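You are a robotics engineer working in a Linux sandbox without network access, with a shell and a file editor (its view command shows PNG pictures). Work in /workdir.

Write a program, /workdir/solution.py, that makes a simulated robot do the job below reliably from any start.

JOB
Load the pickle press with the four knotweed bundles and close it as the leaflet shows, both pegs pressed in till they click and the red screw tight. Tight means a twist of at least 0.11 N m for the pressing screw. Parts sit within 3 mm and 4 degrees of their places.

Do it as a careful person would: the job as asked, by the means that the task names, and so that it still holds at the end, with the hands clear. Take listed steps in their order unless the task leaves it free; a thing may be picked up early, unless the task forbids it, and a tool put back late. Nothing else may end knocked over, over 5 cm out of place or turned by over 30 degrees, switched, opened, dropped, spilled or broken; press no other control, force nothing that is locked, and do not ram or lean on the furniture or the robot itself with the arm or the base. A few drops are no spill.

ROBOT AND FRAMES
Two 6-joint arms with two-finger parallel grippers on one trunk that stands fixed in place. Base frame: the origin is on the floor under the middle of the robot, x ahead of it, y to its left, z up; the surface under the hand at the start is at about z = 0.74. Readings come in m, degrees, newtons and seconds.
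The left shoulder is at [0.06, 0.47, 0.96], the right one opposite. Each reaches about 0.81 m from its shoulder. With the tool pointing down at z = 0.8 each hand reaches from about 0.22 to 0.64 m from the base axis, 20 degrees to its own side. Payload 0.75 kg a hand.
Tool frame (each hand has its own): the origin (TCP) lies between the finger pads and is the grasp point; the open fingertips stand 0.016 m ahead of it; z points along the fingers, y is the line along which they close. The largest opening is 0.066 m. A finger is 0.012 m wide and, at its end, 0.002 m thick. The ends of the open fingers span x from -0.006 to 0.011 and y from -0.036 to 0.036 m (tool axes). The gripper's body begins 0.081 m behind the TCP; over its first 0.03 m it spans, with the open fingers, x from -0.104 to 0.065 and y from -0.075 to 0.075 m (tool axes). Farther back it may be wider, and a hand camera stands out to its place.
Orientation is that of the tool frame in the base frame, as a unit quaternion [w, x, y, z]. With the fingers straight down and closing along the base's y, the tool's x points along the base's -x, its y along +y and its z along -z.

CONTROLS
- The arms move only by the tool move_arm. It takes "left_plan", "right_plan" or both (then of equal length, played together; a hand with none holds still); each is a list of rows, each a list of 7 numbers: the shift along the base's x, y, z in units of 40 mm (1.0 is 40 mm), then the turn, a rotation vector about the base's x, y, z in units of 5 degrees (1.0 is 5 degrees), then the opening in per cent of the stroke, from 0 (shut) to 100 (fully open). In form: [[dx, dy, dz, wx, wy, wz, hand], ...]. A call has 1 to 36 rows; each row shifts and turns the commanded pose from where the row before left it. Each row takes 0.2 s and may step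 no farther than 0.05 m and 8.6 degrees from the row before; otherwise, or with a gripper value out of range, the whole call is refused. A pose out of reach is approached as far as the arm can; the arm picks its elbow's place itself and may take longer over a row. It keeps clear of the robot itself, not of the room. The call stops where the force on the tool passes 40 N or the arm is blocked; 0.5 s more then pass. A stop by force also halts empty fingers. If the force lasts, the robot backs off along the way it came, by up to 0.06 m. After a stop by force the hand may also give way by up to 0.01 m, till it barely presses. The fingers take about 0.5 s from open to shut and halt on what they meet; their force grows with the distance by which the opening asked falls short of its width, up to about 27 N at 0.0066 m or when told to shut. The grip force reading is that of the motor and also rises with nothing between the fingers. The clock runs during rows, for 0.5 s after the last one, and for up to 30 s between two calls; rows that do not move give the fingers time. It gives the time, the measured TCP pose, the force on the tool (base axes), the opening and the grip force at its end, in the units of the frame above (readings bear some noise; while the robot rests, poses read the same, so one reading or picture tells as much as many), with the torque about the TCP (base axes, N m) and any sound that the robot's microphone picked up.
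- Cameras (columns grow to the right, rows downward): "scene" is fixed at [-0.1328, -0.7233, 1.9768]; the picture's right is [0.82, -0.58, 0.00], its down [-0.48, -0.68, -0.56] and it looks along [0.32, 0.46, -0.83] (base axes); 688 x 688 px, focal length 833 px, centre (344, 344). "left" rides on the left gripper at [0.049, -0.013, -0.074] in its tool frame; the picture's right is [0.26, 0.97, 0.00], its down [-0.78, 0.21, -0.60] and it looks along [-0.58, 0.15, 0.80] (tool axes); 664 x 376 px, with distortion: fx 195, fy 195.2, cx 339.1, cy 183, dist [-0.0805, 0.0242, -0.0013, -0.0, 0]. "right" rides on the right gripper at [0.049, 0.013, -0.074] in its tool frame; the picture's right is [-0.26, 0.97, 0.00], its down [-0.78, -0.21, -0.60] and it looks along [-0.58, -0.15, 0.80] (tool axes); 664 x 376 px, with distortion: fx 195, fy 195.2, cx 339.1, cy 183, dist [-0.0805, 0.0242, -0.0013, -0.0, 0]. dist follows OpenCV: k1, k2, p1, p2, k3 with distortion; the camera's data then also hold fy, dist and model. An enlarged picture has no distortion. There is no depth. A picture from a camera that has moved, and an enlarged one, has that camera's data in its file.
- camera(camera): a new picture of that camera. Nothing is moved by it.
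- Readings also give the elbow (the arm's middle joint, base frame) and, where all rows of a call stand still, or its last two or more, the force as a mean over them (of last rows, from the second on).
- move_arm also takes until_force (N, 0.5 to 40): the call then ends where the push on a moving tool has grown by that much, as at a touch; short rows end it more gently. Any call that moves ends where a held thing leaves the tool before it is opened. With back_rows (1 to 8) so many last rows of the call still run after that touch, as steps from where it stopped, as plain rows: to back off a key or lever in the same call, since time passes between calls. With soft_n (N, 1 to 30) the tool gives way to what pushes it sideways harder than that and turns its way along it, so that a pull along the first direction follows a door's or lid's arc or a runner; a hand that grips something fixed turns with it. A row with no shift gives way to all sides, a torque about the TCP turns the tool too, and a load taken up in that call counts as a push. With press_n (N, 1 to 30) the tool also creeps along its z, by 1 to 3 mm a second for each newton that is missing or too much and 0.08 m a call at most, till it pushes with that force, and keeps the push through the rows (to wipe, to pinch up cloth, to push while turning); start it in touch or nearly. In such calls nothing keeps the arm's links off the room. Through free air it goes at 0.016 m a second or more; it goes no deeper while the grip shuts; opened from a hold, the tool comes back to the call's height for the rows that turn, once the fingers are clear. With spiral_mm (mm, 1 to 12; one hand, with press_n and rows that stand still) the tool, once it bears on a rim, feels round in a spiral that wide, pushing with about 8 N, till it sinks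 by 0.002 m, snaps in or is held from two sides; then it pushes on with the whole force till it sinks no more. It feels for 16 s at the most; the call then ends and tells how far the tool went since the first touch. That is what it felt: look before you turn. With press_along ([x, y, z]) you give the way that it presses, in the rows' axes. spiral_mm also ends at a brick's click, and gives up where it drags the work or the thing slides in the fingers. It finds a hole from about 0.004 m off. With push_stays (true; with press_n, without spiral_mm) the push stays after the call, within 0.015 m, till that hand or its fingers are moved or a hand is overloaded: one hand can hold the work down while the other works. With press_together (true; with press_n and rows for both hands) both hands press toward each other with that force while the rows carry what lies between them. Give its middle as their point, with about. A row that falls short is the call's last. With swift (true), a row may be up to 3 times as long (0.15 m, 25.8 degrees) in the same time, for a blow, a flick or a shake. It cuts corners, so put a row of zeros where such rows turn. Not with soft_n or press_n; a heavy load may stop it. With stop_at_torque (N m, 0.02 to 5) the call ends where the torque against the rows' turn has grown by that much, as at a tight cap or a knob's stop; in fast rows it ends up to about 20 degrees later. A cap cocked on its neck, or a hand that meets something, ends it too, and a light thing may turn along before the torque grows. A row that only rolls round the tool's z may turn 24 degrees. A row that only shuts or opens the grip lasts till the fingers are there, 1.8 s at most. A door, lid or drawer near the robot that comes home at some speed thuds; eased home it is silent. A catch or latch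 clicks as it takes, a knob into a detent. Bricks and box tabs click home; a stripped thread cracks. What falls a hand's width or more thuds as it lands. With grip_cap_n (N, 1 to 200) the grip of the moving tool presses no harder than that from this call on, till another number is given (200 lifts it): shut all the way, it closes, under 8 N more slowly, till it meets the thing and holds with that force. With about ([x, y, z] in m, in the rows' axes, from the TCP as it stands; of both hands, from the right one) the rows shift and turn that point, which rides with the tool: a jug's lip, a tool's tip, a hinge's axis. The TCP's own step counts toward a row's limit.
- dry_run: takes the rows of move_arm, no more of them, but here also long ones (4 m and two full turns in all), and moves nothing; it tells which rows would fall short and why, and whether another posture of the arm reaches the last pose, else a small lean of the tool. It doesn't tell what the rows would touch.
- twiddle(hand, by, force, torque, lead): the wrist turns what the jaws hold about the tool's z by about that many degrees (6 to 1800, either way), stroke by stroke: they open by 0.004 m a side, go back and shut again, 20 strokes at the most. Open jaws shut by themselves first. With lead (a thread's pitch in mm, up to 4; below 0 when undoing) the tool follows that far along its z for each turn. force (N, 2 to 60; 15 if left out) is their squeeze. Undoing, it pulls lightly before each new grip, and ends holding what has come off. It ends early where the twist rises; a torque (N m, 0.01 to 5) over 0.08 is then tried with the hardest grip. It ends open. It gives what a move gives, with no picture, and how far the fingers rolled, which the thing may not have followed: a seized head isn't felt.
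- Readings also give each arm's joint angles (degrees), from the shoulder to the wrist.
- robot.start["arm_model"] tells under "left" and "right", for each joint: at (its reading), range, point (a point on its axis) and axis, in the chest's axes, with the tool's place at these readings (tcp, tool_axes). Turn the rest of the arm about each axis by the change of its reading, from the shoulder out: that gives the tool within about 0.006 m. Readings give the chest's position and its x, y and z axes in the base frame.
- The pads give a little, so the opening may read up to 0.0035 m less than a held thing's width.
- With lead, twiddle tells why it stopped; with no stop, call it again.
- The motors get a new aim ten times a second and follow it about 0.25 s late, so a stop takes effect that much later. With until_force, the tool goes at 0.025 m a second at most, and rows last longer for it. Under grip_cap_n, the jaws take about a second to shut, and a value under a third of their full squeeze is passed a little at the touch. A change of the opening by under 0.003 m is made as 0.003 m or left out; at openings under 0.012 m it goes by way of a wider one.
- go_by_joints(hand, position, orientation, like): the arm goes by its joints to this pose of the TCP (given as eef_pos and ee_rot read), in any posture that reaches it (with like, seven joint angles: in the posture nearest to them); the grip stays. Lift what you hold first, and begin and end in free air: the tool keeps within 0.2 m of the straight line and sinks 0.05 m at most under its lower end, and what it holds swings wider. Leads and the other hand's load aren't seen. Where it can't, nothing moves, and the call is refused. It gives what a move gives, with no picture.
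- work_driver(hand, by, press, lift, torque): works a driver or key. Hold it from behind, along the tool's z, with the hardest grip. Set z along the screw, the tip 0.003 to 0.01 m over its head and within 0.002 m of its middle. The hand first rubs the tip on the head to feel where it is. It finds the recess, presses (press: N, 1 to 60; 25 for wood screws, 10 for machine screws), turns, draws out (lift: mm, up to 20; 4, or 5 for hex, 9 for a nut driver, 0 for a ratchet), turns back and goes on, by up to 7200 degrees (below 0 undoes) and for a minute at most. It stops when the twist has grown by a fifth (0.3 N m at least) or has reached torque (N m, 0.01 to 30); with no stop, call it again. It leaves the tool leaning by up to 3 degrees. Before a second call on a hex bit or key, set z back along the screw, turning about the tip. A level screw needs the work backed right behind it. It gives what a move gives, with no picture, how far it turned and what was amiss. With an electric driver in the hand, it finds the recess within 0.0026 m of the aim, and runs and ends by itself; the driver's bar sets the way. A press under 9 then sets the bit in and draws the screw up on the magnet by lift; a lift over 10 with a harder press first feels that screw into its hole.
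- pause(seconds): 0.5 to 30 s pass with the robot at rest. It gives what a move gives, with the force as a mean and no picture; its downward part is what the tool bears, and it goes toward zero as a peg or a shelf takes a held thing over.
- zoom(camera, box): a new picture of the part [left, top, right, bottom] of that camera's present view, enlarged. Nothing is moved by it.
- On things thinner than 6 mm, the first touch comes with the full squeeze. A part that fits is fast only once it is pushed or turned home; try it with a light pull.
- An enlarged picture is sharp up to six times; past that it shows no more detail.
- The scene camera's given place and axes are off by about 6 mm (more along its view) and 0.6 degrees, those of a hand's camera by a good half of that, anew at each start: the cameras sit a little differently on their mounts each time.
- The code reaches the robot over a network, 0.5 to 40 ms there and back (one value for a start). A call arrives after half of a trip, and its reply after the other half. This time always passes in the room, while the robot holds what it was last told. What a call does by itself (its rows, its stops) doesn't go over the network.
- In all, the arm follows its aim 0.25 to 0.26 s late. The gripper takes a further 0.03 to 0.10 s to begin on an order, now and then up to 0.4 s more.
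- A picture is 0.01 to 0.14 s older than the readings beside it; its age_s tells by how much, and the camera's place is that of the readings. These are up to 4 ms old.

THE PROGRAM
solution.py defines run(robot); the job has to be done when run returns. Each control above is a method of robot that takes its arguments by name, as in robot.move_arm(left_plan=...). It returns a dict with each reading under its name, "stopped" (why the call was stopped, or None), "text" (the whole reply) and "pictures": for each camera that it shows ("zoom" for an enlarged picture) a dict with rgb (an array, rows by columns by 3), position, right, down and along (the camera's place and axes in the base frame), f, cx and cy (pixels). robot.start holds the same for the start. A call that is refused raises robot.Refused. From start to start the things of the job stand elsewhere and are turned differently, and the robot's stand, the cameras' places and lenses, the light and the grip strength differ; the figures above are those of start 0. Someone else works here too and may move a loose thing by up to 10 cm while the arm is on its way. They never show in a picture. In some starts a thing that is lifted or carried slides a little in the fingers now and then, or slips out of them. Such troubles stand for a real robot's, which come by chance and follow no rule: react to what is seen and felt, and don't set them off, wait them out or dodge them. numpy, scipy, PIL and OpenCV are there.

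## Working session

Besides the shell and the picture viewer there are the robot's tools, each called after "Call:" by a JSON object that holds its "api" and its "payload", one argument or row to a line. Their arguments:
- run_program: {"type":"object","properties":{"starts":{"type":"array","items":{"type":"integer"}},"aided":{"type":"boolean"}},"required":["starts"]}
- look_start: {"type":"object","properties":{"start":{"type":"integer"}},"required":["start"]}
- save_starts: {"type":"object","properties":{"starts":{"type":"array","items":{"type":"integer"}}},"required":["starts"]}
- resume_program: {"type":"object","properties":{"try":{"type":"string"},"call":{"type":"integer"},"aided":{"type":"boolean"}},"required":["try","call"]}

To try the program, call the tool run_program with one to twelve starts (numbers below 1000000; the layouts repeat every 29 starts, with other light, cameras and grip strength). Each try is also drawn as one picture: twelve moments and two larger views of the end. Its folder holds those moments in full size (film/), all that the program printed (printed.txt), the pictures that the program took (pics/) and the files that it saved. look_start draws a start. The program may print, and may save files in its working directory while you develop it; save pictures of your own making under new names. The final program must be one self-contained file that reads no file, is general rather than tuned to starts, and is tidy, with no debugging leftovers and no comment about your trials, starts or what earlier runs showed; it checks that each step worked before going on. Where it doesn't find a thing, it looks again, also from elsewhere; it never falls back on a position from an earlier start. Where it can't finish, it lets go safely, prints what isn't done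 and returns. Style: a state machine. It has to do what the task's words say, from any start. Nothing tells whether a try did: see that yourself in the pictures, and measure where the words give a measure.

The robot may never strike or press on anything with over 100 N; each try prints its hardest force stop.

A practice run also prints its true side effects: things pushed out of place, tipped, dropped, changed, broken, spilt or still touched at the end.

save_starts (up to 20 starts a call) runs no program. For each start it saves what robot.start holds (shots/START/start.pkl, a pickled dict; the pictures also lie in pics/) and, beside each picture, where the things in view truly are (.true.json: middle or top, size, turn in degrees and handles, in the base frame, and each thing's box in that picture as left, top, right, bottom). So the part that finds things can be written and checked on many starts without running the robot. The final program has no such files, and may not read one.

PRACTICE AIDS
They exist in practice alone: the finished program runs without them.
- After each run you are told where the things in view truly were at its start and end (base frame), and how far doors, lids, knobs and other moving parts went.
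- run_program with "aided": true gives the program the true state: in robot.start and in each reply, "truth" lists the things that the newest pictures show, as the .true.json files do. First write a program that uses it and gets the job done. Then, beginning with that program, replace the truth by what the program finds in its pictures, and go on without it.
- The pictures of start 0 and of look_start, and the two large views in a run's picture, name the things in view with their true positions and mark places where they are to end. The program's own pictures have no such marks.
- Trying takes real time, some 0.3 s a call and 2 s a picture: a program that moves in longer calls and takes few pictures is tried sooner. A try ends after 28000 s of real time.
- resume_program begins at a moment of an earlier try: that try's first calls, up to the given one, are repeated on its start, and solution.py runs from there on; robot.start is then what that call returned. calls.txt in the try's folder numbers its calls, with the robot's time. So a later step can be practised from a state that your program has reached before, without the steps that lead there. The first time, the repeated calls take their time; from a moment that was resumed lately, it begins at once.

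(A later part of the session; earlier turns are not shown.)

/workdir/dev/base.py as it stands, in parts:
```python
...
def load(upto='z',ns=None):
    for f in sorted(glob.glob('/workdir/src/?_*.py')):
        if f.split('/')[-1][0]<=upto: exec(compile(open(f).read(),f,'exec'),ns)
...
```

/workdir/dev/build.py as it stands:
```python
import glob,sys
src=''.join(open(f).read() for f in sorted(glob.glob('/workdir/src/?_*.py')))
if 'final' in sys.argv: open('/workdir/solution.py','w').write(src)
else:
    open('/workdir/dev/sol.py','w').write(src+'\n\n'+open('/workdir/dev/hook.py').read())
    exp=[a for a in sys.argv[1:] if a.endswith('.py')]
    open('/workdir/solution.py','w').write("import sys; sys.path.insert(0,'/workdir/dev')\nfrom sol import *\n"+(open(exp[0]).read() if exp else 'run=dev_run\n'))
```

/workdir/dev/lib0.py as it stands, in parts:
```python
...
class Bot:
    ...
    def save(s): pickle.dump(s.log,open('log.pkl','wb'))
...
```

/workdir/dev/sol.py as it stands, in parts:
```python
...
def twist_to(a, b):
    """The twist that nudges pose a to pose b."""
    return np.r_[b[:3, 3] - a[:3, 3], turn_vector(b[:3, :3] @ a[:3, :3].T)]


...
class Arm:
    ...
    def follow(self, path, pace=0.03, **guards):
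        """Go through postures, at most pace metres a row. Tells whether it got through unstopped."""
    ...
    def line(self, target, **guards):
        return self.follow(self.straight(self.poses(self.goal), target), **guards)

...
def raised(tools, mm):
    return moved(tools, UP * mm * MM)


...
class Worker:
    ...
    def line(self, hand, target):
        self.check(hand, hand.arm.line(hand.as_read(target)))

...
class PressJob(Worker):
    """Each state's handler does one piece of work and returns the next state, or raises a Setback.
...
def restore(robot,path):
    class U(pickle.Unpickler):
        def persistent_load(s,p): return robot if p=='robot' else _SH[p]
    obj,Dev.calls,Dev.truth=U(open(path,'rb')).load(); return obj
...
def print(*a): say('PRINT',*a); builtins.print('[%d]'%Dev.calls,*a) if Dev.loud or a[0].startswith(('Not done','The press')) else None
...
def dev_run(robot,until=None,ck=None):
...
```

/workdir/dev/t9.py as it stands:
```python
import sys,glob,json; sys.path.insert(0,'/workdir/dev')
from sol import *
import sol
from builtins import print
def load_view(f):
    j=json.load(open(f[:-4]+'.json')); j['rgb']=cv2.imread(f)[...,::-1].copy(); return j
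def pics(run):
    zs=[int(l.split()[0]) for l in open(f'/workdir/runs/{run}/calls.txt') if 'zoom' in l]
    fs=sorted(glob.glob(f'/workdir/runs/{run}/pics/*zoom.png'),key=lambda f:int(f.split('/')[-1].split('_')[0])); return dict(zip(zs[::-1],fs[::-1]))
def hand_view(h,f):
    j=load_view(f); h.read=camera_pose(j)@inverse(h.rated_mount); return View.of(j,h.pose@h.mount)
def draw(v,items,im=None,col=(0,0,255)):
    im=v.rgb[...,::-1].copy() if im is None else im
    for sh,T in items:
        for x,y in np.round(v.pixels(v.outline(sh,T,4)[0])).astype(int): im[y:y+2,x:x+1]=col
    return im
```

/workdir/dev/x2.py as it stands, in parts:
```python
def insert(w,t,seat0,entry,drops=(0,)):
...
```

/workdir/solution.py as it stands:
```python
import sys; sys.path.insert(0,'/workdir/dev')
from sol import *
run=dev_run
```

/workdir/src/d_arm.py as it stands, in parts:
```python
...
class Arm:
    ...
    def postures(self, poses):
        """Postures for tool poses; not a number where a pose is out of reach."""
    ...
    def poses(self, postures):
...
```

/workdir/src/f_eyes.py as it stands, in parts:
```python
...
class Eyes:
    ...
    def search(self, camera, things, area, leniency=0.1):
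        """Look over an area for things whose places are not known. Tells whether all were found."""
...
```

View /workdir/runs/046_start4/film.png

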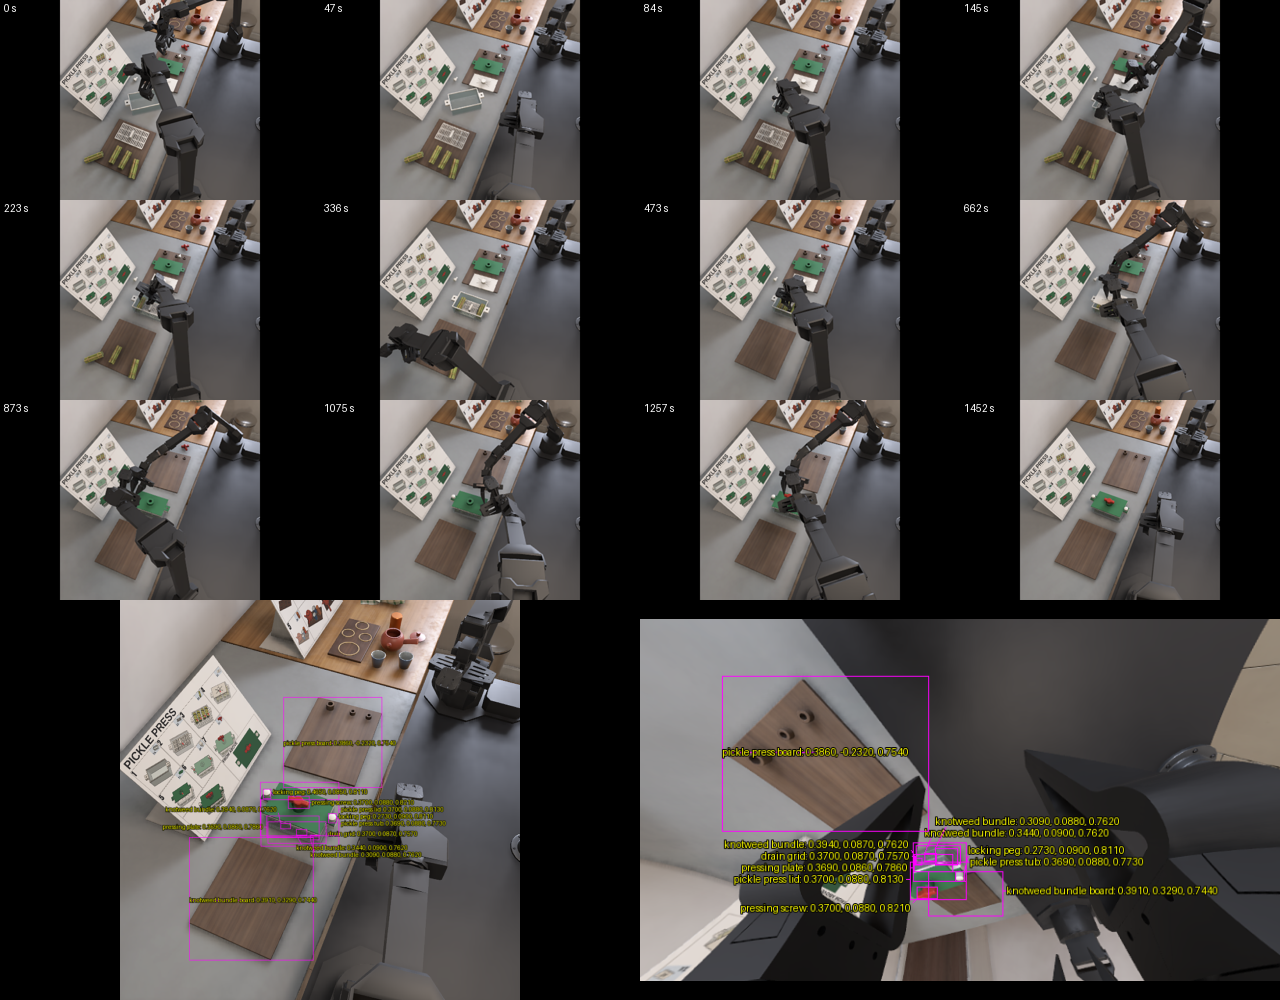

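```bash
cd /workdir; rng(){ awk -F'[][ ]' -v a=$2 -v b=$3 '$2>=a && $2<=b' runs/$1/dev.txt | grep -E "${4:-.}" | cut -c1-${5:-150}; }; declare -f rng > dev/fn.sh; rng 046_start2 560 604 "line|SIGHT|CLICK|STANDS|lowered|travel"; echo; rng 046_start12 590 664 "line|SIGHT|CLICK|STANDS|lowered|travel|SOUND"
```

```text
[566 890] SIGHT peg [95.5  0.  99.2] yaw 0.1 tilt 0.2 TRUE [ 95.6  -0.8 100. ] yaw -75 tilt 0
[567 892] line right [454.3  98.1 834.9] lag [-0.6  0.1  0.3] F [-2.4 -4.2  2.9] w 18.6
[568 894] line right [454.4  97.9 830.9] lag [-0.7  0.3  1.3] F [-2.4 -3.7  3. ] w 18.6
[569 896] line right [454.6  98.7 829.9] lag [-0.9 -0.5 -0.7] F [-2.8 -3.5  3.2] w 18.6
[570 897] line right [454.9  99.2 829.5] lag [-1.2 -1.  -3.3] F [-3.9 -4.7  3.9] w 18.6
[570 897] lowered 10.1
[571 899] line right [455.1  99.3 829.1] lag [-1.4 -1.1 -5.9] F [-4.7 -7.5  7.1] w 18.6
[572 900] line right [455.3  99.8 828.8] lag [-1.6 -1.6 -8.6] F [-3.7 -4.5  6.2] w 18.6
[573 902] line right [455.5 100.1 825.4] lag [-1.8 -1.9 -8.2] F [-6.3 -9.3  8.1] w 18.6
[574 903] line right [455.8 100.6 825.1] lag [ -2.1  -2.4 -10.9] F [-4.5 -7.6  9.2] w 18.6
[575 905] line right [456.3 101.6 824.6] lag [ -2.6  -3.4 -13.4] F [-5.1 -7.9  9.8] w 18.6
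[576 906] line right [456.5 102.1 824.2] lag [ -2.8  -3.9 -16. ] F [-4.5 -7.1 10.8] w 18.6
[577 908] line right [456.8 102.9 823.4] lag [ -3.1  -4.7 -18.2] F [-6.6 -9.2 13.3] w 18.6
[578 909] CLICK False
[580 912] line right [442.9  62.9 833.6] lag [-0.8  0.7  5.9] F [ 4.2  5.5 -4.8] w 23.7
[586 912] STANDS True peg [96.7  0.4 82.3] yaw -0.5 tilt 0.9 TRUE [96.5  1.1 83. ] yaw -78 tilt 1
[587 920] travel right [ 0.1  -0.24  1.  ] q [ 82. 102. 113.   1.  78.   2.] bias [ 8.7 -0.7  2.7  1.7 -1.5  0. ]
[588 924] travel left [0.31 0.14 1.01] q [-55.  75.  85.   2.  67.  -3.] bias [ 0.4  5.   3.  -0.8  3.5  2.4]
[591 928] travel left [0.46 0.11 0.87] q [-41.  44.  66.  -2.  54.  13.] bias [-3.3  6.8  2.6 -0.3  4.5  3.4]
[598 941] line left [461.6 112.2 846. ] lag [-1.2  0.8 -3.5] F [ 1.1 -0.7  7.8] w 2.9
[599 942] line left [462.6 111.3 845.8] lag [-2.2  1.7 -6.3] F [ 1.6 -0.7 11.2] w 2.9
[600 944] line left [463.  110.8 845.6] lag [-2.6  2.2 -9.1] F [ 1.7 -0.9 12.8] w 2.9
[601 945] line left [463.1 110.1 845.5] lag [ -2.7   2.9 -12. ] F [-1.8  3.1 14.4] w 2.9
[602 947] line left [463.8 109.3 845.4] lag [ -3.4   3.7 -14.9] F [-0.7  0.9 16.6] w 2.9
[603 948] line left [464.5 108.8 845.2] lag [ -4.1   4.2 -17.7] F [-2.7  3.4 18.5] w 2.9
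[604 949] CLICK False

[593 855] SIGHT peg [96.7  0.6 99.7] yaw 29.8 tilt 0.1 TRUE [ 95.   2. 100.] yaw -65 tilt 1
[594 857] line left [410.5 191.3 840.6] lag [0.4 0.4 0.7] F [-3.3  4.2  2.3] w 18.4
[595 859] line left [410.9 191.5 837.2] lag [-0.   0.2  1.1] F [-1.3  4.1  2.4] w 18.4
[596 860] line left [410.8 191.7 835.9] lag [ 0.1 -0.  -0.6] F [-2.4  3.5  3. ] w 18.4
[597 862] line left [411.  191.4 835.8] lag [-0.1  0.3 -3.5] F [-4.7  7.2 10.1] w 18.4
[597 862] lowered 10.3
[598 863] line left [411.7 191.1 835.5] lag [-0.8  0.6 -6.2] F [-5.2  5.3 11.5] w 18.4
[599 865] line left [413.1 191.4 835.2] lag [-2.2  0.3 -8.9] F [-5.9  7.5 16.7] w 18.4
[600 866] line left [415.3 192.3 834.1] lag [ -4.4  -0.6 -10.8] F [-5.5  8.1 17.8] w 18.4
[601 868] line left [415.9 194.  828.8] lag [-5.  -2.3 -8.5] F [-4.1  7.5 14.1] w 18.4
[602 870] line left [415.9 193.6 828.2] lag [ -5.   -1.9 -10.9] F [-5.3  8.1 18.7] w 18.4
[603 871] line left [416.3 193.7 827.4] lag [ -5.4  -2.  -13.1] F [-7.8 10.6 23. ] w 18.4
[604 873] line left [416.7 193.7 827. ] lag [ -5.8  -2.  -15.7] F [-6.5  9.6 23.5] w 18.4
[605 874] line left [416.8 193.7 825.4] lag [ -5.9  -2.  -17.1] F [-7.4 11.  24. ] w 18.4
[606 875] CLICK False
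[608 878] line left [378.6 175.2 832.3] lag [ 0.8 -0.5  9.5] F [-0.3  1.3 -4. ] w 24.5
[613 878] STANDS True peg [97.5 -0.6 82.9] yaw 30.5 tilt 6.5 TRUE [97.2 -1.9 84. ] yaw -72 tilt 8
[614 884] travel right [ 0.09 -0.24  1.  ] q [ 82. 103. 113.   0.  78.   2.] bias [ 0.1 -2.   0.4 -1.6 -1.2  0.5]
[616 894] travel left [0.33 0.21 0.96] q [-48.  77.  95.   4.  66. 105.] bias [ 6.1  3.  -1.8  1.7  1.3  1.3]
[619 897] travel left [0.42 0.2  0.87] q [-39.  56.  87.   5.  55. 109.] bias [ 4.7 -0.4  0.3  0.1  1.2 -1.4]
[623 903] line left [421.5 195.6 847.6] lag [-1.2  1.5 -2.8] F [0.1 1.  6.4] w 2.9
[624 904] line left [421.5 193.9 847.1] lag [-1.2  3.2 -5.3] F [ 0.9 -0.7  9.3] w 2.9
[625 906] line left [420.6 190.5 845.4] lag [-0.3  6.6 -6.6] F [-0.9 -1.2 12.7] w 2.9
[626 907] line left [420.9 189.8 844.9] lag [-0.6  7.3 -9.1] F [-2.8 -0.4 16.7] w 3.2
[627 909] line left [421.  189.3 844.5] lag [ -0.7   7.8 -11.7] F [-4.6  0.9 18.5] w 3.2
[628 910] line left [421.3 188.9 844.3] lag [ -1.    8.2 -14.5] F [-5.6  2.6 23.5] w 3.6
[629 912] line left [421.6 188.4 844. ] lag [ -1.3   8.7 -17.2] F [-5.9  2.2 25.3] w 3.6
[630 912] CLICK False
[631 915] line left [421.4 189.1 885.6] lag [-0.  -0.6  3.6] F [ 0.5 -1.  -3.8] w 2.9
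[634 918] travel left [0.33 0.2  0.93] q [-49.  73.  97.   8.  63. 100.] bias [ 5.   0.6 -2.2 -0.6  0.9 -1.5]
[637 921] travel left [0.42 0.19 0.87] q [-41.  55.  84.   8.  58. 108.] bias [ 4.8  0.6 -1.5 -0.2  0.9 -1.4]
[643 930] line left [422.  194.3 846.9] lag [-0.4 -0.2 -0.3] F [ 1.4 -1.   2.7] w 2.9
[644 932] line left [422.2 193.9 844.1] lag [-0.6  0.2 -0.5] F [ 0.3 -1.5  4. ] w 2.9
[645 933] line left [422.6 193.7 843.7] lag [-1.   0.4 -3.1] F [-1.6 -0.3  8.6] w 3.2
[646 934] line left [423.1 193.6 843.5] lag [-1.5  0.5 -5.9] F [-3.3  2.6 14.6] w 3.2
[647 936] line left [423.6 193.1 843.4] lag [-2.   1.  -8.8] F [-3.8  2.8 15.7] w 3.6
[648 938] line left [424.1 192.6 843.2] lag [ -2.5   1.5 -11.6] F [-5.1  3.9 21. ] w 4.0
[649 939] line left [424.7 192.2 842.8] lag [ -3.1   1.9 -14.2] F [-7.4  4.3 23.8] w 4.0
[650 940] CLICK False
[651 942] line left [423.8 193.5 885.4] lag [ 0.7 -1.   2.5] F [-0.3  0.5 -3.6] w 2.9
[654 949] travel left [0.39 0.2  0.96] q [-42.  69.  85.   5.  68. -41.] bias [ 5.2 -0.2 -2.2 -0.5  1.1 -1.2]
[657 952] travel left [0.43 0.2  0.87] q [-39.  56.  85.   5.  54. -38.] bias [ 2.8 -0.7 -2.  -0.1  1.1 -1.5]
[660 956] line left [429.4 195.9 845.1] lag [-0.1  0.  -0.4] F [ 1.4 -1.1  1.9] w 2.9
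[661 957] line left [430.  195.5 844. ] lag [-0.7  0.4 -2.3] F [-0.9  0.1  8.1] w 3.2
[662 959] line left [430.8 195.4 843.9] lag [-1.5  0.5 -5.2] F [-1.9  2.8 12.5] w 3.2
[663 960] SOUND heard: snap
[663 960] line left [431.5 194.9 843.5] lag [-2.2  1.  -7.8] F [-2.5  2.6 14.1] w 3.2
[664 961] CLICK True
```

```bash
cd /workdir; for s in 2 5 7 4 12; do echo == $s; grep -B1 -E "\] CLICK" runs/046_start$s/dev.txt | grep -v "^--" | paste - - | sed 's/line //' | cut -c1-140; done; . dev/fn.sh;  rng 046_start5 745 790 "measure|line|pinp|travel" 170
```

```text
== 2
[577 908] right [456.8 102.9 823.4] lag [ -3.1  -4.7 -18.2] F [-6.6 -9.2 13.3] w 18.6	[578 909] CLICK False
[603 948] left [464.5 108.8 845.2] lag [ -4.1   4.2 -17.7] F [-2.7  3.4 18.5] w 2.9	[604 949] CLICK False
[621 974] left [465.3 107.8 845.5] lag [ -4.3   4.6 -17.1] F [-1.1  0.8 17.9] w 2.9	[622 974] CLICK False
[639 999] left [465.4 107.1 845.8] lag [ -3.7   4.2 -17.5] F [-3.8  5.2 17.9] w 2.9	[640 1000] CLICK False
[660 1030] left [463.4 103.1 846.8] lag [ -4.3   7.1 -18.7] F [-2.3  1.8 17.2] w 2.9	[661 1031] CLICK False
[677 1052] left [466.3 103.6 846.5] lag [ -5.1   5.7 -18. ] F [-1.7  1.3 17.1] w 2.9	[678 1052] CLICK False
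[694 1073] left [467.  103.5 846.6] lag [ -5.4   5.2 -17.9] F [-3.3  3.2 16.7] w 2.9	[695 1074] CLICK False
[711 1095] left [468.1 102.4 846.7] lag [ -5.6   5.7 -17.7] F [-1.5  1.  17.4] w 2.9	[712 1096] CLICK False
== 5
[625 904] right [331.   35.2 829.2] lag [-1.2 -1.9 -9.8] F [-5.3 -8.1 14.6] w 18.4	[626 904] CLICK True
[743 1054] right [521.5  27.3 834.6] lag [ -4.6  -4.  -19.3] F [-6.1 -8.5 14.6] w 18.4	[744 1054] CLICK False
[767 1090] left [529.2  27.3 849.3] lag [ -4.    3.4 -18. ] F [-3.3  3.  14.8] w 1.7	[768 1091] CLICK False
[788 1125] left [530.9  32.2 847.4] lag [ -3.4   4.4 -18.3] F [-0.3  1.3 12.2] w 2.0	[789 1126] CLICK False
[809 1156] left [534.2  30.4 846.5] lag [ -4.2   5.1 -18.1] F [-0.4 -0.4 13.6] w 2.0	[810 1156] CLICK False
[830 1186] left [534.2  30.  847.1] lag [ -2.6   4.8 -18.9] F [-4.5  3.4 14.5] w 2.0	[831 1187] CLICK False
[851 1217] left [536.9  30.3 847.2] lag [ -3.8   3.7 -18.4] F [-1.6  1.2 11.8] w 2.0	[852 1218] CLICK False
[869 1241] left [537.2  30.1 847.3] lag [ -4.2   3.8 -17.9] F [-0.7  0.4 13.5] w 2.0	[870 1242] CLICK False
[891 1283] left [534.1  26.5 848.8] lag [ -3.5   2.8 -19.7] F [-0.7  0.5 11.7] w 1.7	[892 1283] CLICK False
== 7
[725 1163] right [329.4 132.4 827.5] lag [ -1.6  -5.9 -18.3] F [-4.4 -8.7 13.9] w 18.5	[726 1164] CLICK False
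[750 1209] left [342.6 141.3 842.4] lag [ -4.1   2.7 -16.9] F [-4.4  7.1 26.6] w 2.2	[751 1210] CLICK False
[768 1240] left [332.2 133.8 840.2] lag [ 2.1  4.2 -8.4] F [-4.3  4.3 18.1] w 1.9	[769 1241] CLICK True
[871 1389] right [474.9  11.7 837.7] lag [ -2.3  -1.6 -18.3] F [-6.8 -8.  16.5] w 18.5	[872 1390] CLICK False
== 4
[633 970] right [453.3  84.2 827.6] lag [ -0.9  -3.  -13.6] F [-4.  -5.7 11.4] w 18.3	[634 971] CLICK True
[786 1156] right [270.3  76.  827.6] lag [ 0.7 -1.2 -8.8] F [-4.3 -8.8 12.3] w 18.3	[787 1157] CLICK True
== 12
[605 874] left [416.8 193.7 825.4] lag [ -5.9  -2.  -17.1] F [-7.4 11.  24. ] w 18.4	[606 875] CLICK False
[629 912] left [421.6 188.4 844. ] lag [ -1.3   8.7 -17.2] F [-5.9  2.2 25.3] w 3.6	[630 912] CLICK False
[649 939] left [424.7 192.2 842.8] lag [ -3.1   1.9 -14.2] F [-7.4  4.3 23.8] w 4.0	[650 940] CLICK False
[663 960] left [431.5 194.9 843.5] lag [-2.2  1.  -7.8] F [-2.5  2.6 14.1] w 3.2	[664 961] CLICK True
[741 1072] right [406.6   3.5 828.3] lag [-1.  -0.7 -8.3] F [-6.6 -8.4 12.5] w 18.4	[742 1073] CLICK True
[746 1058] line right [489.   11.1 856.8] lag [0.1 0.3 4.6] F [ 4.1  6.1 -3.3] w 24.5
[747 1058]  measure left tub span 10/6 match 0.95 mk 0.85 shown 0.79 surp 1.8 [ 3.9 -1.4  0.  -0.1  0.1  2.4] err [-6.5 -3.4  1.4] yaw 0.2
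[748 1058]  measure left peg span 12/8 match 0.90 mk 0.00 shown 0.70 surp 1.3 [ 1.1  0.3  1.5  1.2 -0.3  0.1] err [-5.6 -1.9  0.2] yaw 84.5
[749 1058]  measure left peg span 12/7 match 0.91 mk 0.00 shown 0.69 surp 0.2 [ 0.1  0.   0.   0.2 -0.1  0.1] err [-5.7 -2.1  0. ] yaw 84.6
[750 1058]  measure right tub span 6/2 match 0.89 mk 0.68 shown 0.41 surp 2.6 [-3.6  0.7 -0.7  0.   0.8  0.4] err [-9.9 -2.6  0.6] yaw 0.5
[751 1058]  measure right peg span 8/7 match 0.96 mk 0.00 shown 0.70 surp 1.0 [-0.9 -0.7  0.3  1.  -0.2 -0.4] err [-6.9 -2.8  0.5] yaw 84.2
[752 1064] travel right [ 0.09 -0.25  1.  ] q [ 83. 103. 113.  -0.  79.   2.] bias [ 1.6 -5.9  0.1 -2.9 -1.2  0.7]
[753 1069] travel left [0.43 0.03 0.9 ] q [-53.  44.  63.  16.  49. -31.] bias [-6.3 -1.3  0.3  0.3  1.  -1.7]
[754 1069]  measure left tub span 22/4 match 0.93 mk 0.81 shown 0.57 surp 2.6 [ -6.6 -12.    4.   -2.2   0.4  -2. ] err [-13.2 -15.3   5.4] yaw -1.9
[756 1072] travel left [0.53 0.03 0.87] q [-45.  30.  41.   9.  54. -18.] bias [-0.8  5.1 -3.5  2.5  0.7  0.1]
[757 1072]  measure left tub span 8/2 match 0.96 mk 0.00 shown 0.26 surp 0.8 [ 1.6  0.5  0.3 -0.2 -0.3 -0. ] err [-5.1 -2.9  1.7] yaw -0.0
[762 1082] line left [526.2  29.9 849.7] lag [-1.   0.8 -3.4] F [ 2.  -1.4  4.9] w 1.7
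[763 1084] line left [526.9  28.8 849.6] lag [-1.7  1.9 -6.3] F [ 2.3 -2.2  7.9] w 1.7
[764 1085] line left [527.3  28.4 849.5] lag [-2.1  2.3 -9.2] F [ 3.3 -2.   9.6] w 1.7
[765 1087] line left [528.1  27.7 849.6] lag [ -2.9   3.  -12.3] F [ 2.7 -2.9 13.2] w 1.7
[766 1088] line left [528.2  27.7 849.6] lag [ -3.    3.  -15.3] F [-1.6  2.8 12.8] w 1.7
[767 1090] line left [529.2  27.3 849.3] lag [ -4.    3.4 -18. ] F [-3.3  3.  14.8] w 1.7
[769 1093] line left [528.5  28.8 881.5] lag [ 0.7 -1.4 13. ] F [ 3.8 -4.  -3.3] w 1.7
[770 1093]  measure left tub span 9/6 match 1.00 mk 0.00 shown 0.25 surp 0.7 [ 2.   0.3 -0.5 -0.   0.  -0.2] err [-5.7 -3.1  0.9] yaw -0.1
[771 1093]  measure left peg span 5/7 match 1.00 mk 0.00 shown 0.84 surp 1.2 [ 0.1 -1.1 -1.1  0.9  0.3 -0.1] err [-6.  -2.4  2.2] yaw 84.9
[772 1100] travel left [0.53 0.13 0.9 ] q [ -33.   42.   59.  -12.   53. -146.] bias [-1.8  4.8 -3.6  2.4  1.   0.2]
[773 1100]  measure left tub span 21/8 match 0.84 mk 0.64 shown 0.79 surp 1.5 [ 6.6  3.6 -4.5  0.9 -0.9  0.9] err [ 0.8  0.5 -3.1] yaw 0.7
[775 1104] travel left [0.53 0.04 0.87] q [ -42.   29.   39.   -5.   58. -159.] bias [-3.6  3.8 -2.2  1.6  1.9 -0.2]
[776 1104]  measure left tub span 9/2 match 0.99 mk 0.00 shown 0.28 surp 1.5 [-3.6 -1.4  1.2  0.   0.1  0. ] err [-7.6 -3.7  2.6] yaw 0.4
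[782 1116] line left [527.1  35.9 848.5] lag [ 0.4  0.7 -1.4] F [ 0.9 -2.1  3.6] w 1.7
[783 1118] line left [527.5  35.6 848.3] lag [-0.   1.  -4.2] F [ 0.8 -0.7  4.5] w 1.7
[784 1119] line left [527.8  35.1 848. ] lag [-0.3  1.5 -6.9] F [-4.4  4.7  6.1] w 1.7
[785 1121] line left [528.9  34.  847.9] lag [-1.4  2.6 -9.8] F [0.  0.2 7.9] w 2.0
[786 1122] line left [529.6  33.6 847.6] lag [ -2.1   3.  -12.5] F [ 0.9 -0.6 12.1] w 2.0
[787 1124] line left [530.   33.2 847.5] lag [ -2.5   3.4 -15.4] F [-2.5  2.4 11.4] w 2.0
[788 1125] line left [530.9  32.2 847.4] lag [ -3.4   4.4 -18.3] F [-0.3  1.3 12.2] w 2.0
[790 1128] line left [531.3  32.7 886.2] lag [-0.4 -0.4  6.3] F [ 0.5 -1.4 -2.8] w 1.7
```

```bash
cd /workdir; cat > dev/u6.py <<'E'
import sys; sys.path.insert(0,'/workdir/dev')
from t9 import *
D=[]
for f in glob.glob('/workdir/runs/046_start*/ck_*.pkl'):
    job,st=restore(None,f)
    for h in job.hands:
        a=h.arm; q=a.posture; J=np.array([twist_to(a.poses(q),a.poses(q+0.1*e)) for e in np.eye(6)]).T/np.radians(.1)
        D.append(np.r_[a.postures(a.commanded)-q,-J.T@np.r_[a.force,a.moment]])
D=np.unique(np.array(D).round(4),axis=0); print(len(D))
for j in range(6):
    x,y=np.radians(D[:,j]),D[:,6+j]; k=np.polyfit(x,y,1); print(j,k,np.corrcoef(x,y)[0,1].round(2),'sd deg',D[:,j].std().round(2),'res',(y-np.polyval(k,x)).std().round(3))
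E
python3 dev/u6.py; sed -n 760,768p runs/046_start5/calls.txt | cut -c1-300
```

```text
179
0 [-2.96  0.06] -0.06 sd deg 0.43 res 0.373
1 [33.66  0.09] 0.69 sd deg 1.03 res 0.634
2 [31.46 -0.1 ] 0.36 sd deg 0.81 res 1.15
3 [-0.24  0.01] -0.03 sd deg 1.11 res 0.141
4 [3.2  0.16] 0.06 sd deg 0.88 res 0.822
5 [ 0.15 -0.  ] 0.09 sd deg 1.16 res 0.031
760 1078.6 s move_arm
761 1080.7 s move_arm
762 1082.3 s move_arm
763 1083.8 s move_arm
764 1085.4 s move_arm
765 1086.9 s move_arm
766 1088.5 s move_arm
767 1090.0 s move_arm
768 1090.8 s go_by_joints
```

```bash
cd /workdir; cat > dev/x10.py <<'E'
import sol
LOG=[]
def rec(a):
    q=a.posture; J=np.array([twist_to(a.poses(q),a.poses(q+0.1*e)) for e in np.eye(6)]).T/np.radians(.1)
    LOG.append(np.r_[a.postures(a.commanded)-q,-J.T@np.r_[a.force,a.moment],q,a.force,a.moment]); np.save('k.npy',LOG)
def push(self,hand,target,start):
    a=hand.arm; rng=np.random.default_rng(0)
    for h in (0,-3,-6,-9):
        self.line(hand,raised(target,h)); rec(a)
    q0=a.goal.copy()
    for i in range(30):
        a.follow([q0+rng.uniform(-1,1,6)*[.4,.4,.5,2,1.5,3]]*2); rec(a)
    raise SystemExit
PressJob.push_till_click=push
def run(robot): dev_run(robot,ck='/workdir/runs/046_start5/ck_PEGS_751.pkl')
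E
python3 dev/build.py dev/x10.py
```

```text
(no output)
```

Call:
{"api": "resume_program", "payload": {
  "try": "046_start5",
  "call": 751,
  "aided": true
}}

```text
start 5: the program ran to its end; ended at 1112 s after 42 calls; force stops 0; side effects: pickle peg1 is still touched; picture: runs/047_start5/film.png
truly, at the start (base frame, m): pickle press tub middle [0.488, 0.009, 0.773], turned -4.0 degrees; drain grid middle [0.446, 0.193, 0.76], turned 101.0 degrees; knotweed bundle middle [0.396, 0.39, 0.762], turned 5.0 degrees; knotweed bundle middle [0.45, 0.397, 0.762], turned 1.0 degrees; knotweed bundle middle [0.504, 0.396, 0.762], turned 4.0 degrees; knotweed bundle middle [0.598, 0.422, 0.76], turned -70.0 degrees; pressing plate middle [0.425, -0.126, 0.758], turned 177.0 degrees; pickle press lid middle [0.46, -0.25, 0.761], turned -3.0 degrees; locking peg middle [0.565, -0.44, 0.75], turned -51.0 degrees; locking peg middle [0.308, -0.437, 0.75], turned 96.0 degrees; pressing screw middle [0.632, -0.376, 0.753], turned 113.0 degrees; knotweed bundle board middle [0.48, 0.334, 0.744], turned -87.0 degrees; pickle press board middle [0.461, -0.234, 0.754], turned -93.0 degrees
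truly, at the end (base frame, m): pickle press tub middle [0.44, 0.035, 0.773], turned -1.0 degrees; drain grid middle [0.439, 0.037, 0.757], turned -1.0 degrees; knotweed bundle middle [0.5, 0.034, 0.762], turned 179.0 degrees; knotweed bundle middle [0.417, 0.037, 0.762], turned 179.0 degrees; knotweed bundle middle [0.378, 0.037, 0.762], turned -179.0 degrees; pressing plate middle [0.438, 0.034, 0.786], turned 179.0 degrees; pickle press lid middle [0.44, 0.035, 0.813], turned -1.0 degrees; locking peg middle [0.344, 0.037, 0.811], turned -154.0 degrees; locking peg middle [0.535, 0.033, 0.811], turned -146.0 degrees; pressing screw middle [0.632, -0.376, 0.753], turned 113.0 degrees; pickle press leaflet middle [0.729, 0.012, 0.873], turned -86.0 degrees; pickle press board middle [0.461, -0.234, 0.754], turned -93.0 degrees; knotweed bundle board middle [0.48, 0.334, 0.744], turned -87.0 degrees
```

```bash
cd /workdir; grep -E "SOUND|KEY" runs/047_start5/dev.txt; python3 - <<'E'
import numpy as np
np.set_printoptions(precision=2,suppress=True,linewidth=170)
D=np.load('runs/047_start5/k.npy'); print(D[:,18:21].T)
for j in range(6):
    x,y=np.radians(D[:,j]),D[:,6+j]; k=np.polyfit(x,y,1); print(j,k,np.corrcoef(x,y)[0,1].round(2),'sd deg',D[:,j].std().round(2),'res',(y-np.polyval(k,x)).std().round(3))
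print(D[:12,:12])
E
```

```text
[766 1086] KEY heard snap
[766 1086] SOUND heard: snap
[[-2.5 -3.1 -2.  -0.4 -1.5  5.9 -4.7 -5.3  5.1 -7.4  7.1 -8.1  8.5 -1.7 -3.8  9.   8.  -5.8 -4.2 -3.3  2.6 -8.3  6.   7.3 -0.6 -7.1  4.   7.4 -2.6 -1.   8.1  1.8 -6.8
   4.5]
 [ 3.5  2.5  1.7  1.2  3.  -7.7  4.5  5.1 -7.7  7.2 -5.8  7.9 -6.   1.   4.5 -7.6 -9.5  4.5  4.3  4.5 -2.9  5.9 -2.2 -6.6  1.1  6.3 -4.  -8.5  4.1  1.5 -9.3 -1.4  6.6
  -5.7]
 [ 6.5  8.6  9.4 12.   8.9  4.4 10.7 -0.3 11.9  6.1  3.4  6.9  3.9  5.  -0.6  2.7  2.7 10.3 -0.4 -0.8  0.1  1.8  6.1 11.3 12.   5.4  2.1 10.2 -1.6  8.8 10.8 -0.8  3.3
   2.2]]
0 [73.19  0.2 ] 0.77 sd deg 0.36 res 0.385
1 [142.5   -2.38] 0.62 sd deg 0.74 res 2.298
2 [207.63   4.13] 0.81 sd deg 0.59 res 1.558
3 [26.1  -0.49] 0.77 sd deg 0.33 res 0.124
4 [125.35  -0.81] 0.56 sd deg 0.38 res 1.227
5 [0.61 0.01] 0.07 sd deg 0.27 res 0.045
[[-0.35 -0.76 -0.79  0.83  0.53 -1.02 -0.52 -3.61  1.24 -0.19 -0.38 -0.01]
 [-0.32 -0.94 -0.58  0.75  0.23 -0.89  0.18 -4.9   2.01 -0.1  -0.23  0.  ]
 [-0.34 -1.07 -0.3   0.89  0.17 -1.04  0.05 -5.53  2.61 -0.13  0.04  0.02]
 [-0.3  -1.19 -0.03  0.68  0.05 -0.94 -0.38 -7.37  3.96 -0.34  0.51 -0.03]
 [-0.39 -1.2  -0.64  0.46  0.84 -0.52 -0.75 -5.43  2.56 -0.34  0.15 -0.  ]
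 [ 0.23  0.35  0.2   1.57  0.77 -1.27  0.99 -3.97  4.16  0.08  2.24  0.05]
 [-0.05 -1.47 -0.03  0.58  0.39 -0.73  0.01 -6.2   2.37 -0.22 -0.29 -0.05]
 [-0.32  0.1  -0.88  0.98  0.19 -0.67  0.06  0.94 -1.92  0.05 -1.32 -0.04]
 [ 0.7  -0.99  0.15  0.94  0.78 -0.51  1.25 -8.48  6.55 -0.02  2.44  0.09]
 [ 0.35 -0.97 -1.3   0.76  0.27 -0.88 -0.03 -2.56 -0.56 -0.13 -1.59 -0.1 ]
 [-0.43  0.57  0.04  0.61  0.77 -0.55 -0.42 -3.41  3.8  -0.3   2.12 -0.01]
 [ 0.2  -0.96 -1.12  1.41  0.07 -0.97 -0.16 -3.03 -0.45  0.03 -1.65  0.06]]
```

```bash
cd /workdir; cat > dev/u7.py <<'E'
import sys,re; sys.path.insert(0,'/workdir/dev')
from t9 import *
from scipy.optimize import nnls
job,_=restore(None,'/workdir/runs/046_start5/ck_PEGS_751.pkl'); arms={h.name:h.arm for h in job.hands}
num=lambda s: np.array([float(x) for x in s.split()])
A=[];b=[];info=[]
for f in glob.glob('/workdir/runs/04[46]_start*/dev.txt'):
    q={}; seq=[]
    for l in open(f):
        m=re.search(r'travel (\w+) \[.*?\] q \[(.*?)\]',l)
        if m: q[m[1]]=num(m[2])
        m=re.search(r'line (\w+) \[(.*?)\] lag \[(.*?)\] F \[(.*?)\] w (\S+)',l)
        if m: seq.append((m[1],num(m[2]),num(m[3]),num(m[4]),float(m[5])))
        elif 'CLICK' in l:
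            s=[x for x in seq if x[2][2]<-2.5]
            if len(s)>=4:
                a=arms[s[0][0]]; T=a.poses(q[s[0][0]]); T[:3,3]=s[-1][1]/1000; qq=a.postures(T)
                J=np.array([twist_to(a.poses(qq),a.poses(qq+0.1*e)) for e in np.eye(6)]).T[:3]/np.radians(.1)
                t=np.array([x[2][2] for x in s]); dl=np.polyfit(t,np.array([x[2] for x in s]),1)[0]; dF=np.polyfit(t,np.array([x[3] for x in s]),1)[0]
                A.append(-J*(J.T@dF)[None]*1000); b.append(dl); info.append((qq.round(),s[0][4],J))
            seq=[]
        elif 'lowered' not in l and 'SOUND' not in l and 'KEY' not in l: seq=[]
# regress force on lag (noise is in the force)
from scipy.optimize import least_squares
dFs=[np.linalg.lstsq(-i[2].T,(a/i[2])[0]/1000,rcond=None)[0] for a,i in zip(A,info)]
def res(x): return np.r_[np.concatenate([np.linalg.solve(-1000*i[2]@np.diag(np.exp(-x))@i[2].T,l)-F for l,F,i in zip(b,dFs,info)]),.05*(x-np.log([43,265,227,10.4,37,10.4]))]
r=least_squares(res,np.log([43,265,227,10.4,37,10.4]),loss='soft_l1',f_scale=.2); print(len(b),np.exp(r.x).round(),np.sqrt((r.fun**2).mean()))
for l,F,i,e in zip(b,dFs,info,r.fun[:-6].reshape(-1,3)):
    C=1000*i[2]@np.diag(np.exp(-r.x))@i[2].T; print(i[0],i[1],l,F,'pred',F+e,'Cz',C[:,2])
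E
python3 dev/u7.py
```

```text
28 [103. 270. 225.  43. 115.  10.] 0.1680191611629274
[  50.   24.   57.   97.   20. -105.] 18.6 [0.14 0.26 1.  ] [ 0.1   0.19 -0.55] pred [ 0.14  0.2  -0.46] Cz [0.49 0.7  2.64]
[-41.  43.  69.  -2.  50.  13.] 2.9 [ 0.18 -0.24  1.  ] [ 0.3  -0.29 -0.71] pred [ 0.33 -0.28 -0.85] Cz [ 0.57 -0.52  1.56]
[-42.  41.  65.   1.  55.  11.] 2.9 [ 0.24 -0.23  1.  ] [ 0.3  -0.23 -0.54] pred [ 0.23 -0.2  -0.79] Cz [ 0.55 -0.48  1.54]
[-42.  41.  64.   1.  56.  11.] 2.9 [ 0.29 -0.29  1.  ] [ 0.02 -0.2  -0.73] pred [ 0.1  -0.08 -0.71] Cz [ 0.55 -0.48  1.55]
[-47.  45.  75.  20.  42. -36.] 2.9 [ 0.29 -0.24  1.  ] [ 0.1  -0.07 -0.64] pred [ 0.23 -0.2  -0.76] Cz [ 0.62 -0.54  1.64]
[-43.  45.  73.   2.  43.  11.] 2.9 [ 0.28 -0.28  1.  ] [ 0.04 -0.01 -0.75] pred [ 0.19 -0.16 -0.74] Cz [ 0.61 -0.55  1.63]
[-43.  45.  73.   2.  43.  11.] 2.9 [ 0.26 -0.25  1.  ] [ 0.2  -0.18 -0.61] pred [ 0.24 -0.21 -0.77] Cz [ 0.61 -0.55  1.63]
[-43.  43.  70.   2.  47.  11.] 2.9 [ 0.28 -0.26  1.  ] [ 0.08 -0.02 -0.71] pred [ 0.18 -0.16 -0.73] Cz [ 0.6  -0.53  1.62]
[ 73.  40.  83. -79.  35. 114.] 18.4 [0.17 0.16 1.  ] [ 0.32  0.37 -0.94] pred [ 0.38  0.69 -0.91] Cz [0.36 0.78 1.83]
[ 53.  27.  55. -52.  25.  71.] 18.4 [0.2 0.2 1. ] [ 0.18  0.28 -0.61] pred [ 0.25  0.27 -0.52] Cz [0.54 0.72 2.52]
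[-46.  28.  43.  10.  51. -20.] 1.7 [ 0.19 -0.16  1.  ] [ 0.38 -0.35 -0.66] pred [ 0.27 -0.25 -0.58] Cz [ 0.63 -0.54  2.24]
[ -42.   26.   38.   -5.   56. -158.] 1.7 [ 0.25 -0.23  1.  ] [-0.01 -0.02 -0.59] pred [ 0.05 -0.05 -0.48] Cz [ 0.56 -0.56  2.19]
[ -41.   25.   36.   -6.   57. -158.] 1.7 [ 0.21 -0.24  1.  ] [ 0.17 -0.1  -0.58] pred [ 0.09 -0.08 -0.5 ] Cz [ 0.56 -0.57  2.21]
[ -41.   25.   36.   -7.   57. -158.] 2.0 [ 0.19 -0.18  1.  ] [ 0.37 -0.31 -0.44] pred [ 0.22 -0.21 -0.56] Cz [ 0.55 -0.57  2.21]
[ -41.   24.   35.   -6.   57. -158.] 1.7 [ 0.24 -0.25  1.  ] [ 0.1  -0.13 -0.7 ] pred [ 0.03 -0.02 -0.46] Cz [ 0.55 -0.56  2.22]
[ -41.   24.   35.   -6.   58. -157.] 1.7 [ 0.25 -0.23  1.  ] [-0.07  0.12 -0.64] pred [ 0.03 -0.03 -0.46] Cz [ 0.55 -0.56  2.22]
[-45.  25.  37.   8.  55. 163.] 1.7 [ 0.16 -0.22  1.  ] [-0.07  0.12 -0.52] pred [ 0.22 -0.18 -0.55] Cz [ 0.61 -0.51  2.24]
[  71.   30.   73. -133.   23.  144.] 18.5 [0.11 0.33 1.  ] [ 0.25  0.38 -0.74] pred [ 0.04  0.05 -0.42] Cz [0.4  0.81 2.51]
[ -49.   52.   85.   -1.   60. -126.] 1.1 [ 0.25 -0.12  1.  ] [ 0.27 -0.32 -1.24] pred [ 0.31 -0.43 -1.35] Cz [ 0.37 -0.44  0.97]
[ 58.  33.  66. -69.  32.  92.] 18.5 [0.14 0.12 1.  ] [ 0.36  0.45 -0.74] pred [ 0.56  0.62 -0.77] Cz [0.52 0.68 2.23]
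[ -61.   40.   94.   75.   68. -141.] 18.4 [0.45 0.2  1.  ] [ 0.22 -0.36 -1.15] pred [ 0.25 -0.41 -1.1 ] Cz [ 0.5  -0.49  1.2 ]
[-40.  52.  84.   5.  54. 108.] 2.9 [ 0.01 -0.47  1.  ] [ 0.51 -0.2  -1.35] pred [ 0.49 -0.19 -1.21] Cz [ 0.53 -0.38  1.1 ]
[-40.  51.  83.   8.  55. 108.] 3.2 [ 0.19 -0.14  1.  ] [ 0.48 -0.38 -1.32] pred [ 0.49 -0.35 -1.26] Cz [ 0.54 -0.36  1.1 ]
[ 66.  35.  72. -68.  44. 105.] 18.4 [0.08 0.12 1.  ] [ 0.72  1.43 -1.62] pred [ 0.56  0.69 -0.92] Cz [0.5  0.72 1.93]
[ 61.  26.  55. -58.  25.  70.] 18.3 [0.11 0.2  1.  ] [ 0.24  0.41 -0.76] pred [ 0.43  0.58 -0.65] Cz [0.45 0.79 2.52]
[  57.   36.   74.   69.   41. -107.] 18.3 [-0.05  0.15  1.  ] [ 0.43  0.76 -1.21] pred [ 0.34  0.92 -0.97] Cz [0.34 0.8  1.91]
[  44.   33.   72.   90.   31. -111.] 18.4 [0.25 0.22 1.  ] [ 0.18  0.37 -0.75] pred [ 0.16  0.25 -0.56] Cz [0.54 0.66 2.23]
[-49.  37.  58.   1.  55.   0.] 2.2 [ 0.16 -0.18  1.  ] [ 0.35 -0.4  -0.57] pred [ 0.31 -0.34 -0.79] Cz [ 0.51 -0.57  1.71]/workdir/dev/u7.py:25: RuntimeWarning: invalid value encountered in divide
  dFs=[np.linalg.lstsq(-i[2].T,(a/i[2])[0]/1000,rcond=None)[0] for a,i in zip(A,info)]
```

```bash
cd /workdir; . dev/fn.sh; rng 046_start4 530 594 "SIGHT|settle|pinp|inhand" 120 | head -60
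```

```text
[531 873] settle right lag [0.6 0.2 2.2] trim [ 0.   1.2 -0.4 -0.   0.   0.4]
[532 873]  pinpoint left match 0.91 surp 0.3 [-0.2 -0.2  0.2  0.1  0.  -0. ]
[533 873]  pinpoint right match 0.98 surp 0.3 [-0.2 -0.  -0.1 -0.1 -0.  -0. ]
[535 873] inhand left True [-0.5  0.8 -0.5  0.1 -0.6  0.5]
[536 873] inhand right True [-0.6  0.9 -0.6  0.  -0.8  0.6]
[536 873] SIGHT peg [96.3  0.6 96.3] yaw -15.2 tilt 0.6 TRUE [96.   0.3 97. ] yaw 67 tilt 0
[539 879] settle right lag [-0.   0.2  1. ] trim [-0.   1.  -0.7 -0.1  0.2  0.5]
[540 879]  pinpoint left match 0.88 surp 0.3 [-0.   0.   0.1  0.1 -0.  -0. ]
[541 879]  pinpoint right match 0.96 surp 0.6 [ 0.   0.1 -0.1 -0.1  0.  -0.1]
[543 879] inhand left True [-0.6  0.9 -0.6  0.2 -0.8  0.6]
[544 879] inhand right True [-0.5  0.9 -0.6  0.1 -1.1  0.7]
[544 879] SIGHT peg [ 97.3   0.2 106.1] yaw -15.0 tilt 0.0 TRUE [ 97.    0.3 107. ] yaw 68 tilt 0
[547 886] settle right lag [ 1.8 -1.6 -0. ] trim [ 0.1  1.1 -0.7 -0.2  0.   0.4]
[548 886]  pinpoint left match 0.88 surp 0.3 [-0.1 -0.3 -0.3  0.1  0.   0. ]
[549 886]  pinpoint right match 0.95 surp 0.3 [-0.1 -0.1 -0.1 -0.1 -0.  -0. ]
[551 886] inhand left True [-0.6  0.9 -0.6  0.3 -0.8  0.8]
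[552 886] inhand right True [-0.6  0.9 -0.7  0.2 -1.1  0.9]
[552 886] SIGHT peg [95.2  2.2 98.5] yaw -14.9 tilt 0.3 TRUE [95.   1.3 99. ] yaw 68 tilt 0
[556 896] settle right lag [ 1.  -0.2  0.4] trim [ 0.1  1.2 -0.3 -0.1 -0.2  0.4]
[557 896]  pinpoint left match 0.87 surp 0.3 [-0.2  0.  -0.1  0.1  0.  -0.1]
[558 896]  pinpoint right match 0.98 surp 0.4 [ 0.1  0.   0.1 -0.1 -0.  -0. ]
[560 896] inhand left True [-0.6  0.9 -0.6  0.1 -0.8  0.7]
[561 896] inhand right True [-0.4  1.  -0.6  0.1 -1.1  0.7]
[561 896] SIGHT peg [96.1  0.9 97.8] yaw -14.5 tilt 0.6 TRUE [96.   0.3 98. ] yaw 64 tilt 0
[562 898] settle right lag [ 0.   0.2 -0.3] trim [ 0.1  1.2 -0.3 -0.1 -0.2  0.4]
[563 898]  pinpoint left match 0.86 surp 0.2 [-0.1 -0.1  0.1  0.1  0.  -0.1]
[564 898]  pinpoint right match 0.93 surp 0.3 [-0.2  0.1  0.1 -0.1  0.   0. ]
[566 898] inhand left True [-0.5  1.  -0.6  0.2 -0.9  0.7]
[567 898] inhand right True [-0.3  1.  -0.6  0.1 -1.2  0.8]
[567 898] SIGHT peg [97.1  0.2 98.5] yaw -15.4 tilt 0.2 TRUE [97.  -0.7 99. ] yaw 63 tilt 0
[571 907] settle right lag [ 0.  -0.7 -1. ] trim [ 0.1  1.3 -0.1  0.4 -0.3 -0.2]
[572 907]  pinpoint left match 0.87 surp 0.4 [ 0.3  0.2 -0.   0.1  0.  -0. ]
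[573 907]  pinpoint right match 0.93 surp 0.4 [ 0.2 -0.1 -0.  -0.1  0.  -0. ]
[575 907] inhand left True [-0.4  1.  -0.5  0.2 -1.   0.8]
[576 907] inhand right True [-0.3  0.9 -0.6  0.2 -1.2  0.8]
[576 907] SIGHT peg [97.2  1.2 99.2] yaw -15.1 tilt 0.2 TRUE [ 97.    0.3 100. ] yaw 64 tilt 0
[580 916] settle right lag [ 0.7 -1.1 -0.3] trim [ 0.1  1.1 -0.5  0.4  0.  -0.1]
[581 916]  pinpoint left match 0.88 surp 0.2 [-0.  -0.1  0.   0.1 -0.  -0. ]
[582 916]  pinpoint right match 0.94 surp 0.4 [-0.1  0.1  0.1 -0.1  0.  -0. ]
[584 916] inhand left True [-0.3  0.9 -0.6  0.3 -1.   0.9]
[585 916] inhand right True [-0.3  0.9 -0.6  0.3 -1.2  0.9]
[585 916] SIGHT peg [96.3  1.7 98.6] yaw -14.9 tilt 0.3 TRUE [96.   1.3 99. ] yaw 64 tilt 0
[589 925] settle right lag [ 1.4 -0.6  1.2] trim [ 0.1  1.1 -0.6 -0.2  0.1  0.4]
[590 925]  pinpoint left match 0.88 surp 0.3 [-0.  -0.3 -0.2  0.1  0.   0. ]
[591 925]  pinpoint right match 0.96 surp 0.4 [-0.1 -0.  -0.2 -0.1 -0.   0. ]
[593 925] inhand left True [-0.3  0.9 -0.6  0.5 -1.   1. ]
[594 925] inhand right True [-0.2  0.9 -0.6  0.5 -1.3  1. ]
[594 925] SIGHT peg [95.6  1.5 97.5] yaw -15.1 tilt 0.2 TRUE [95.   1.3 98. ] yaw 64 tilt 0
```

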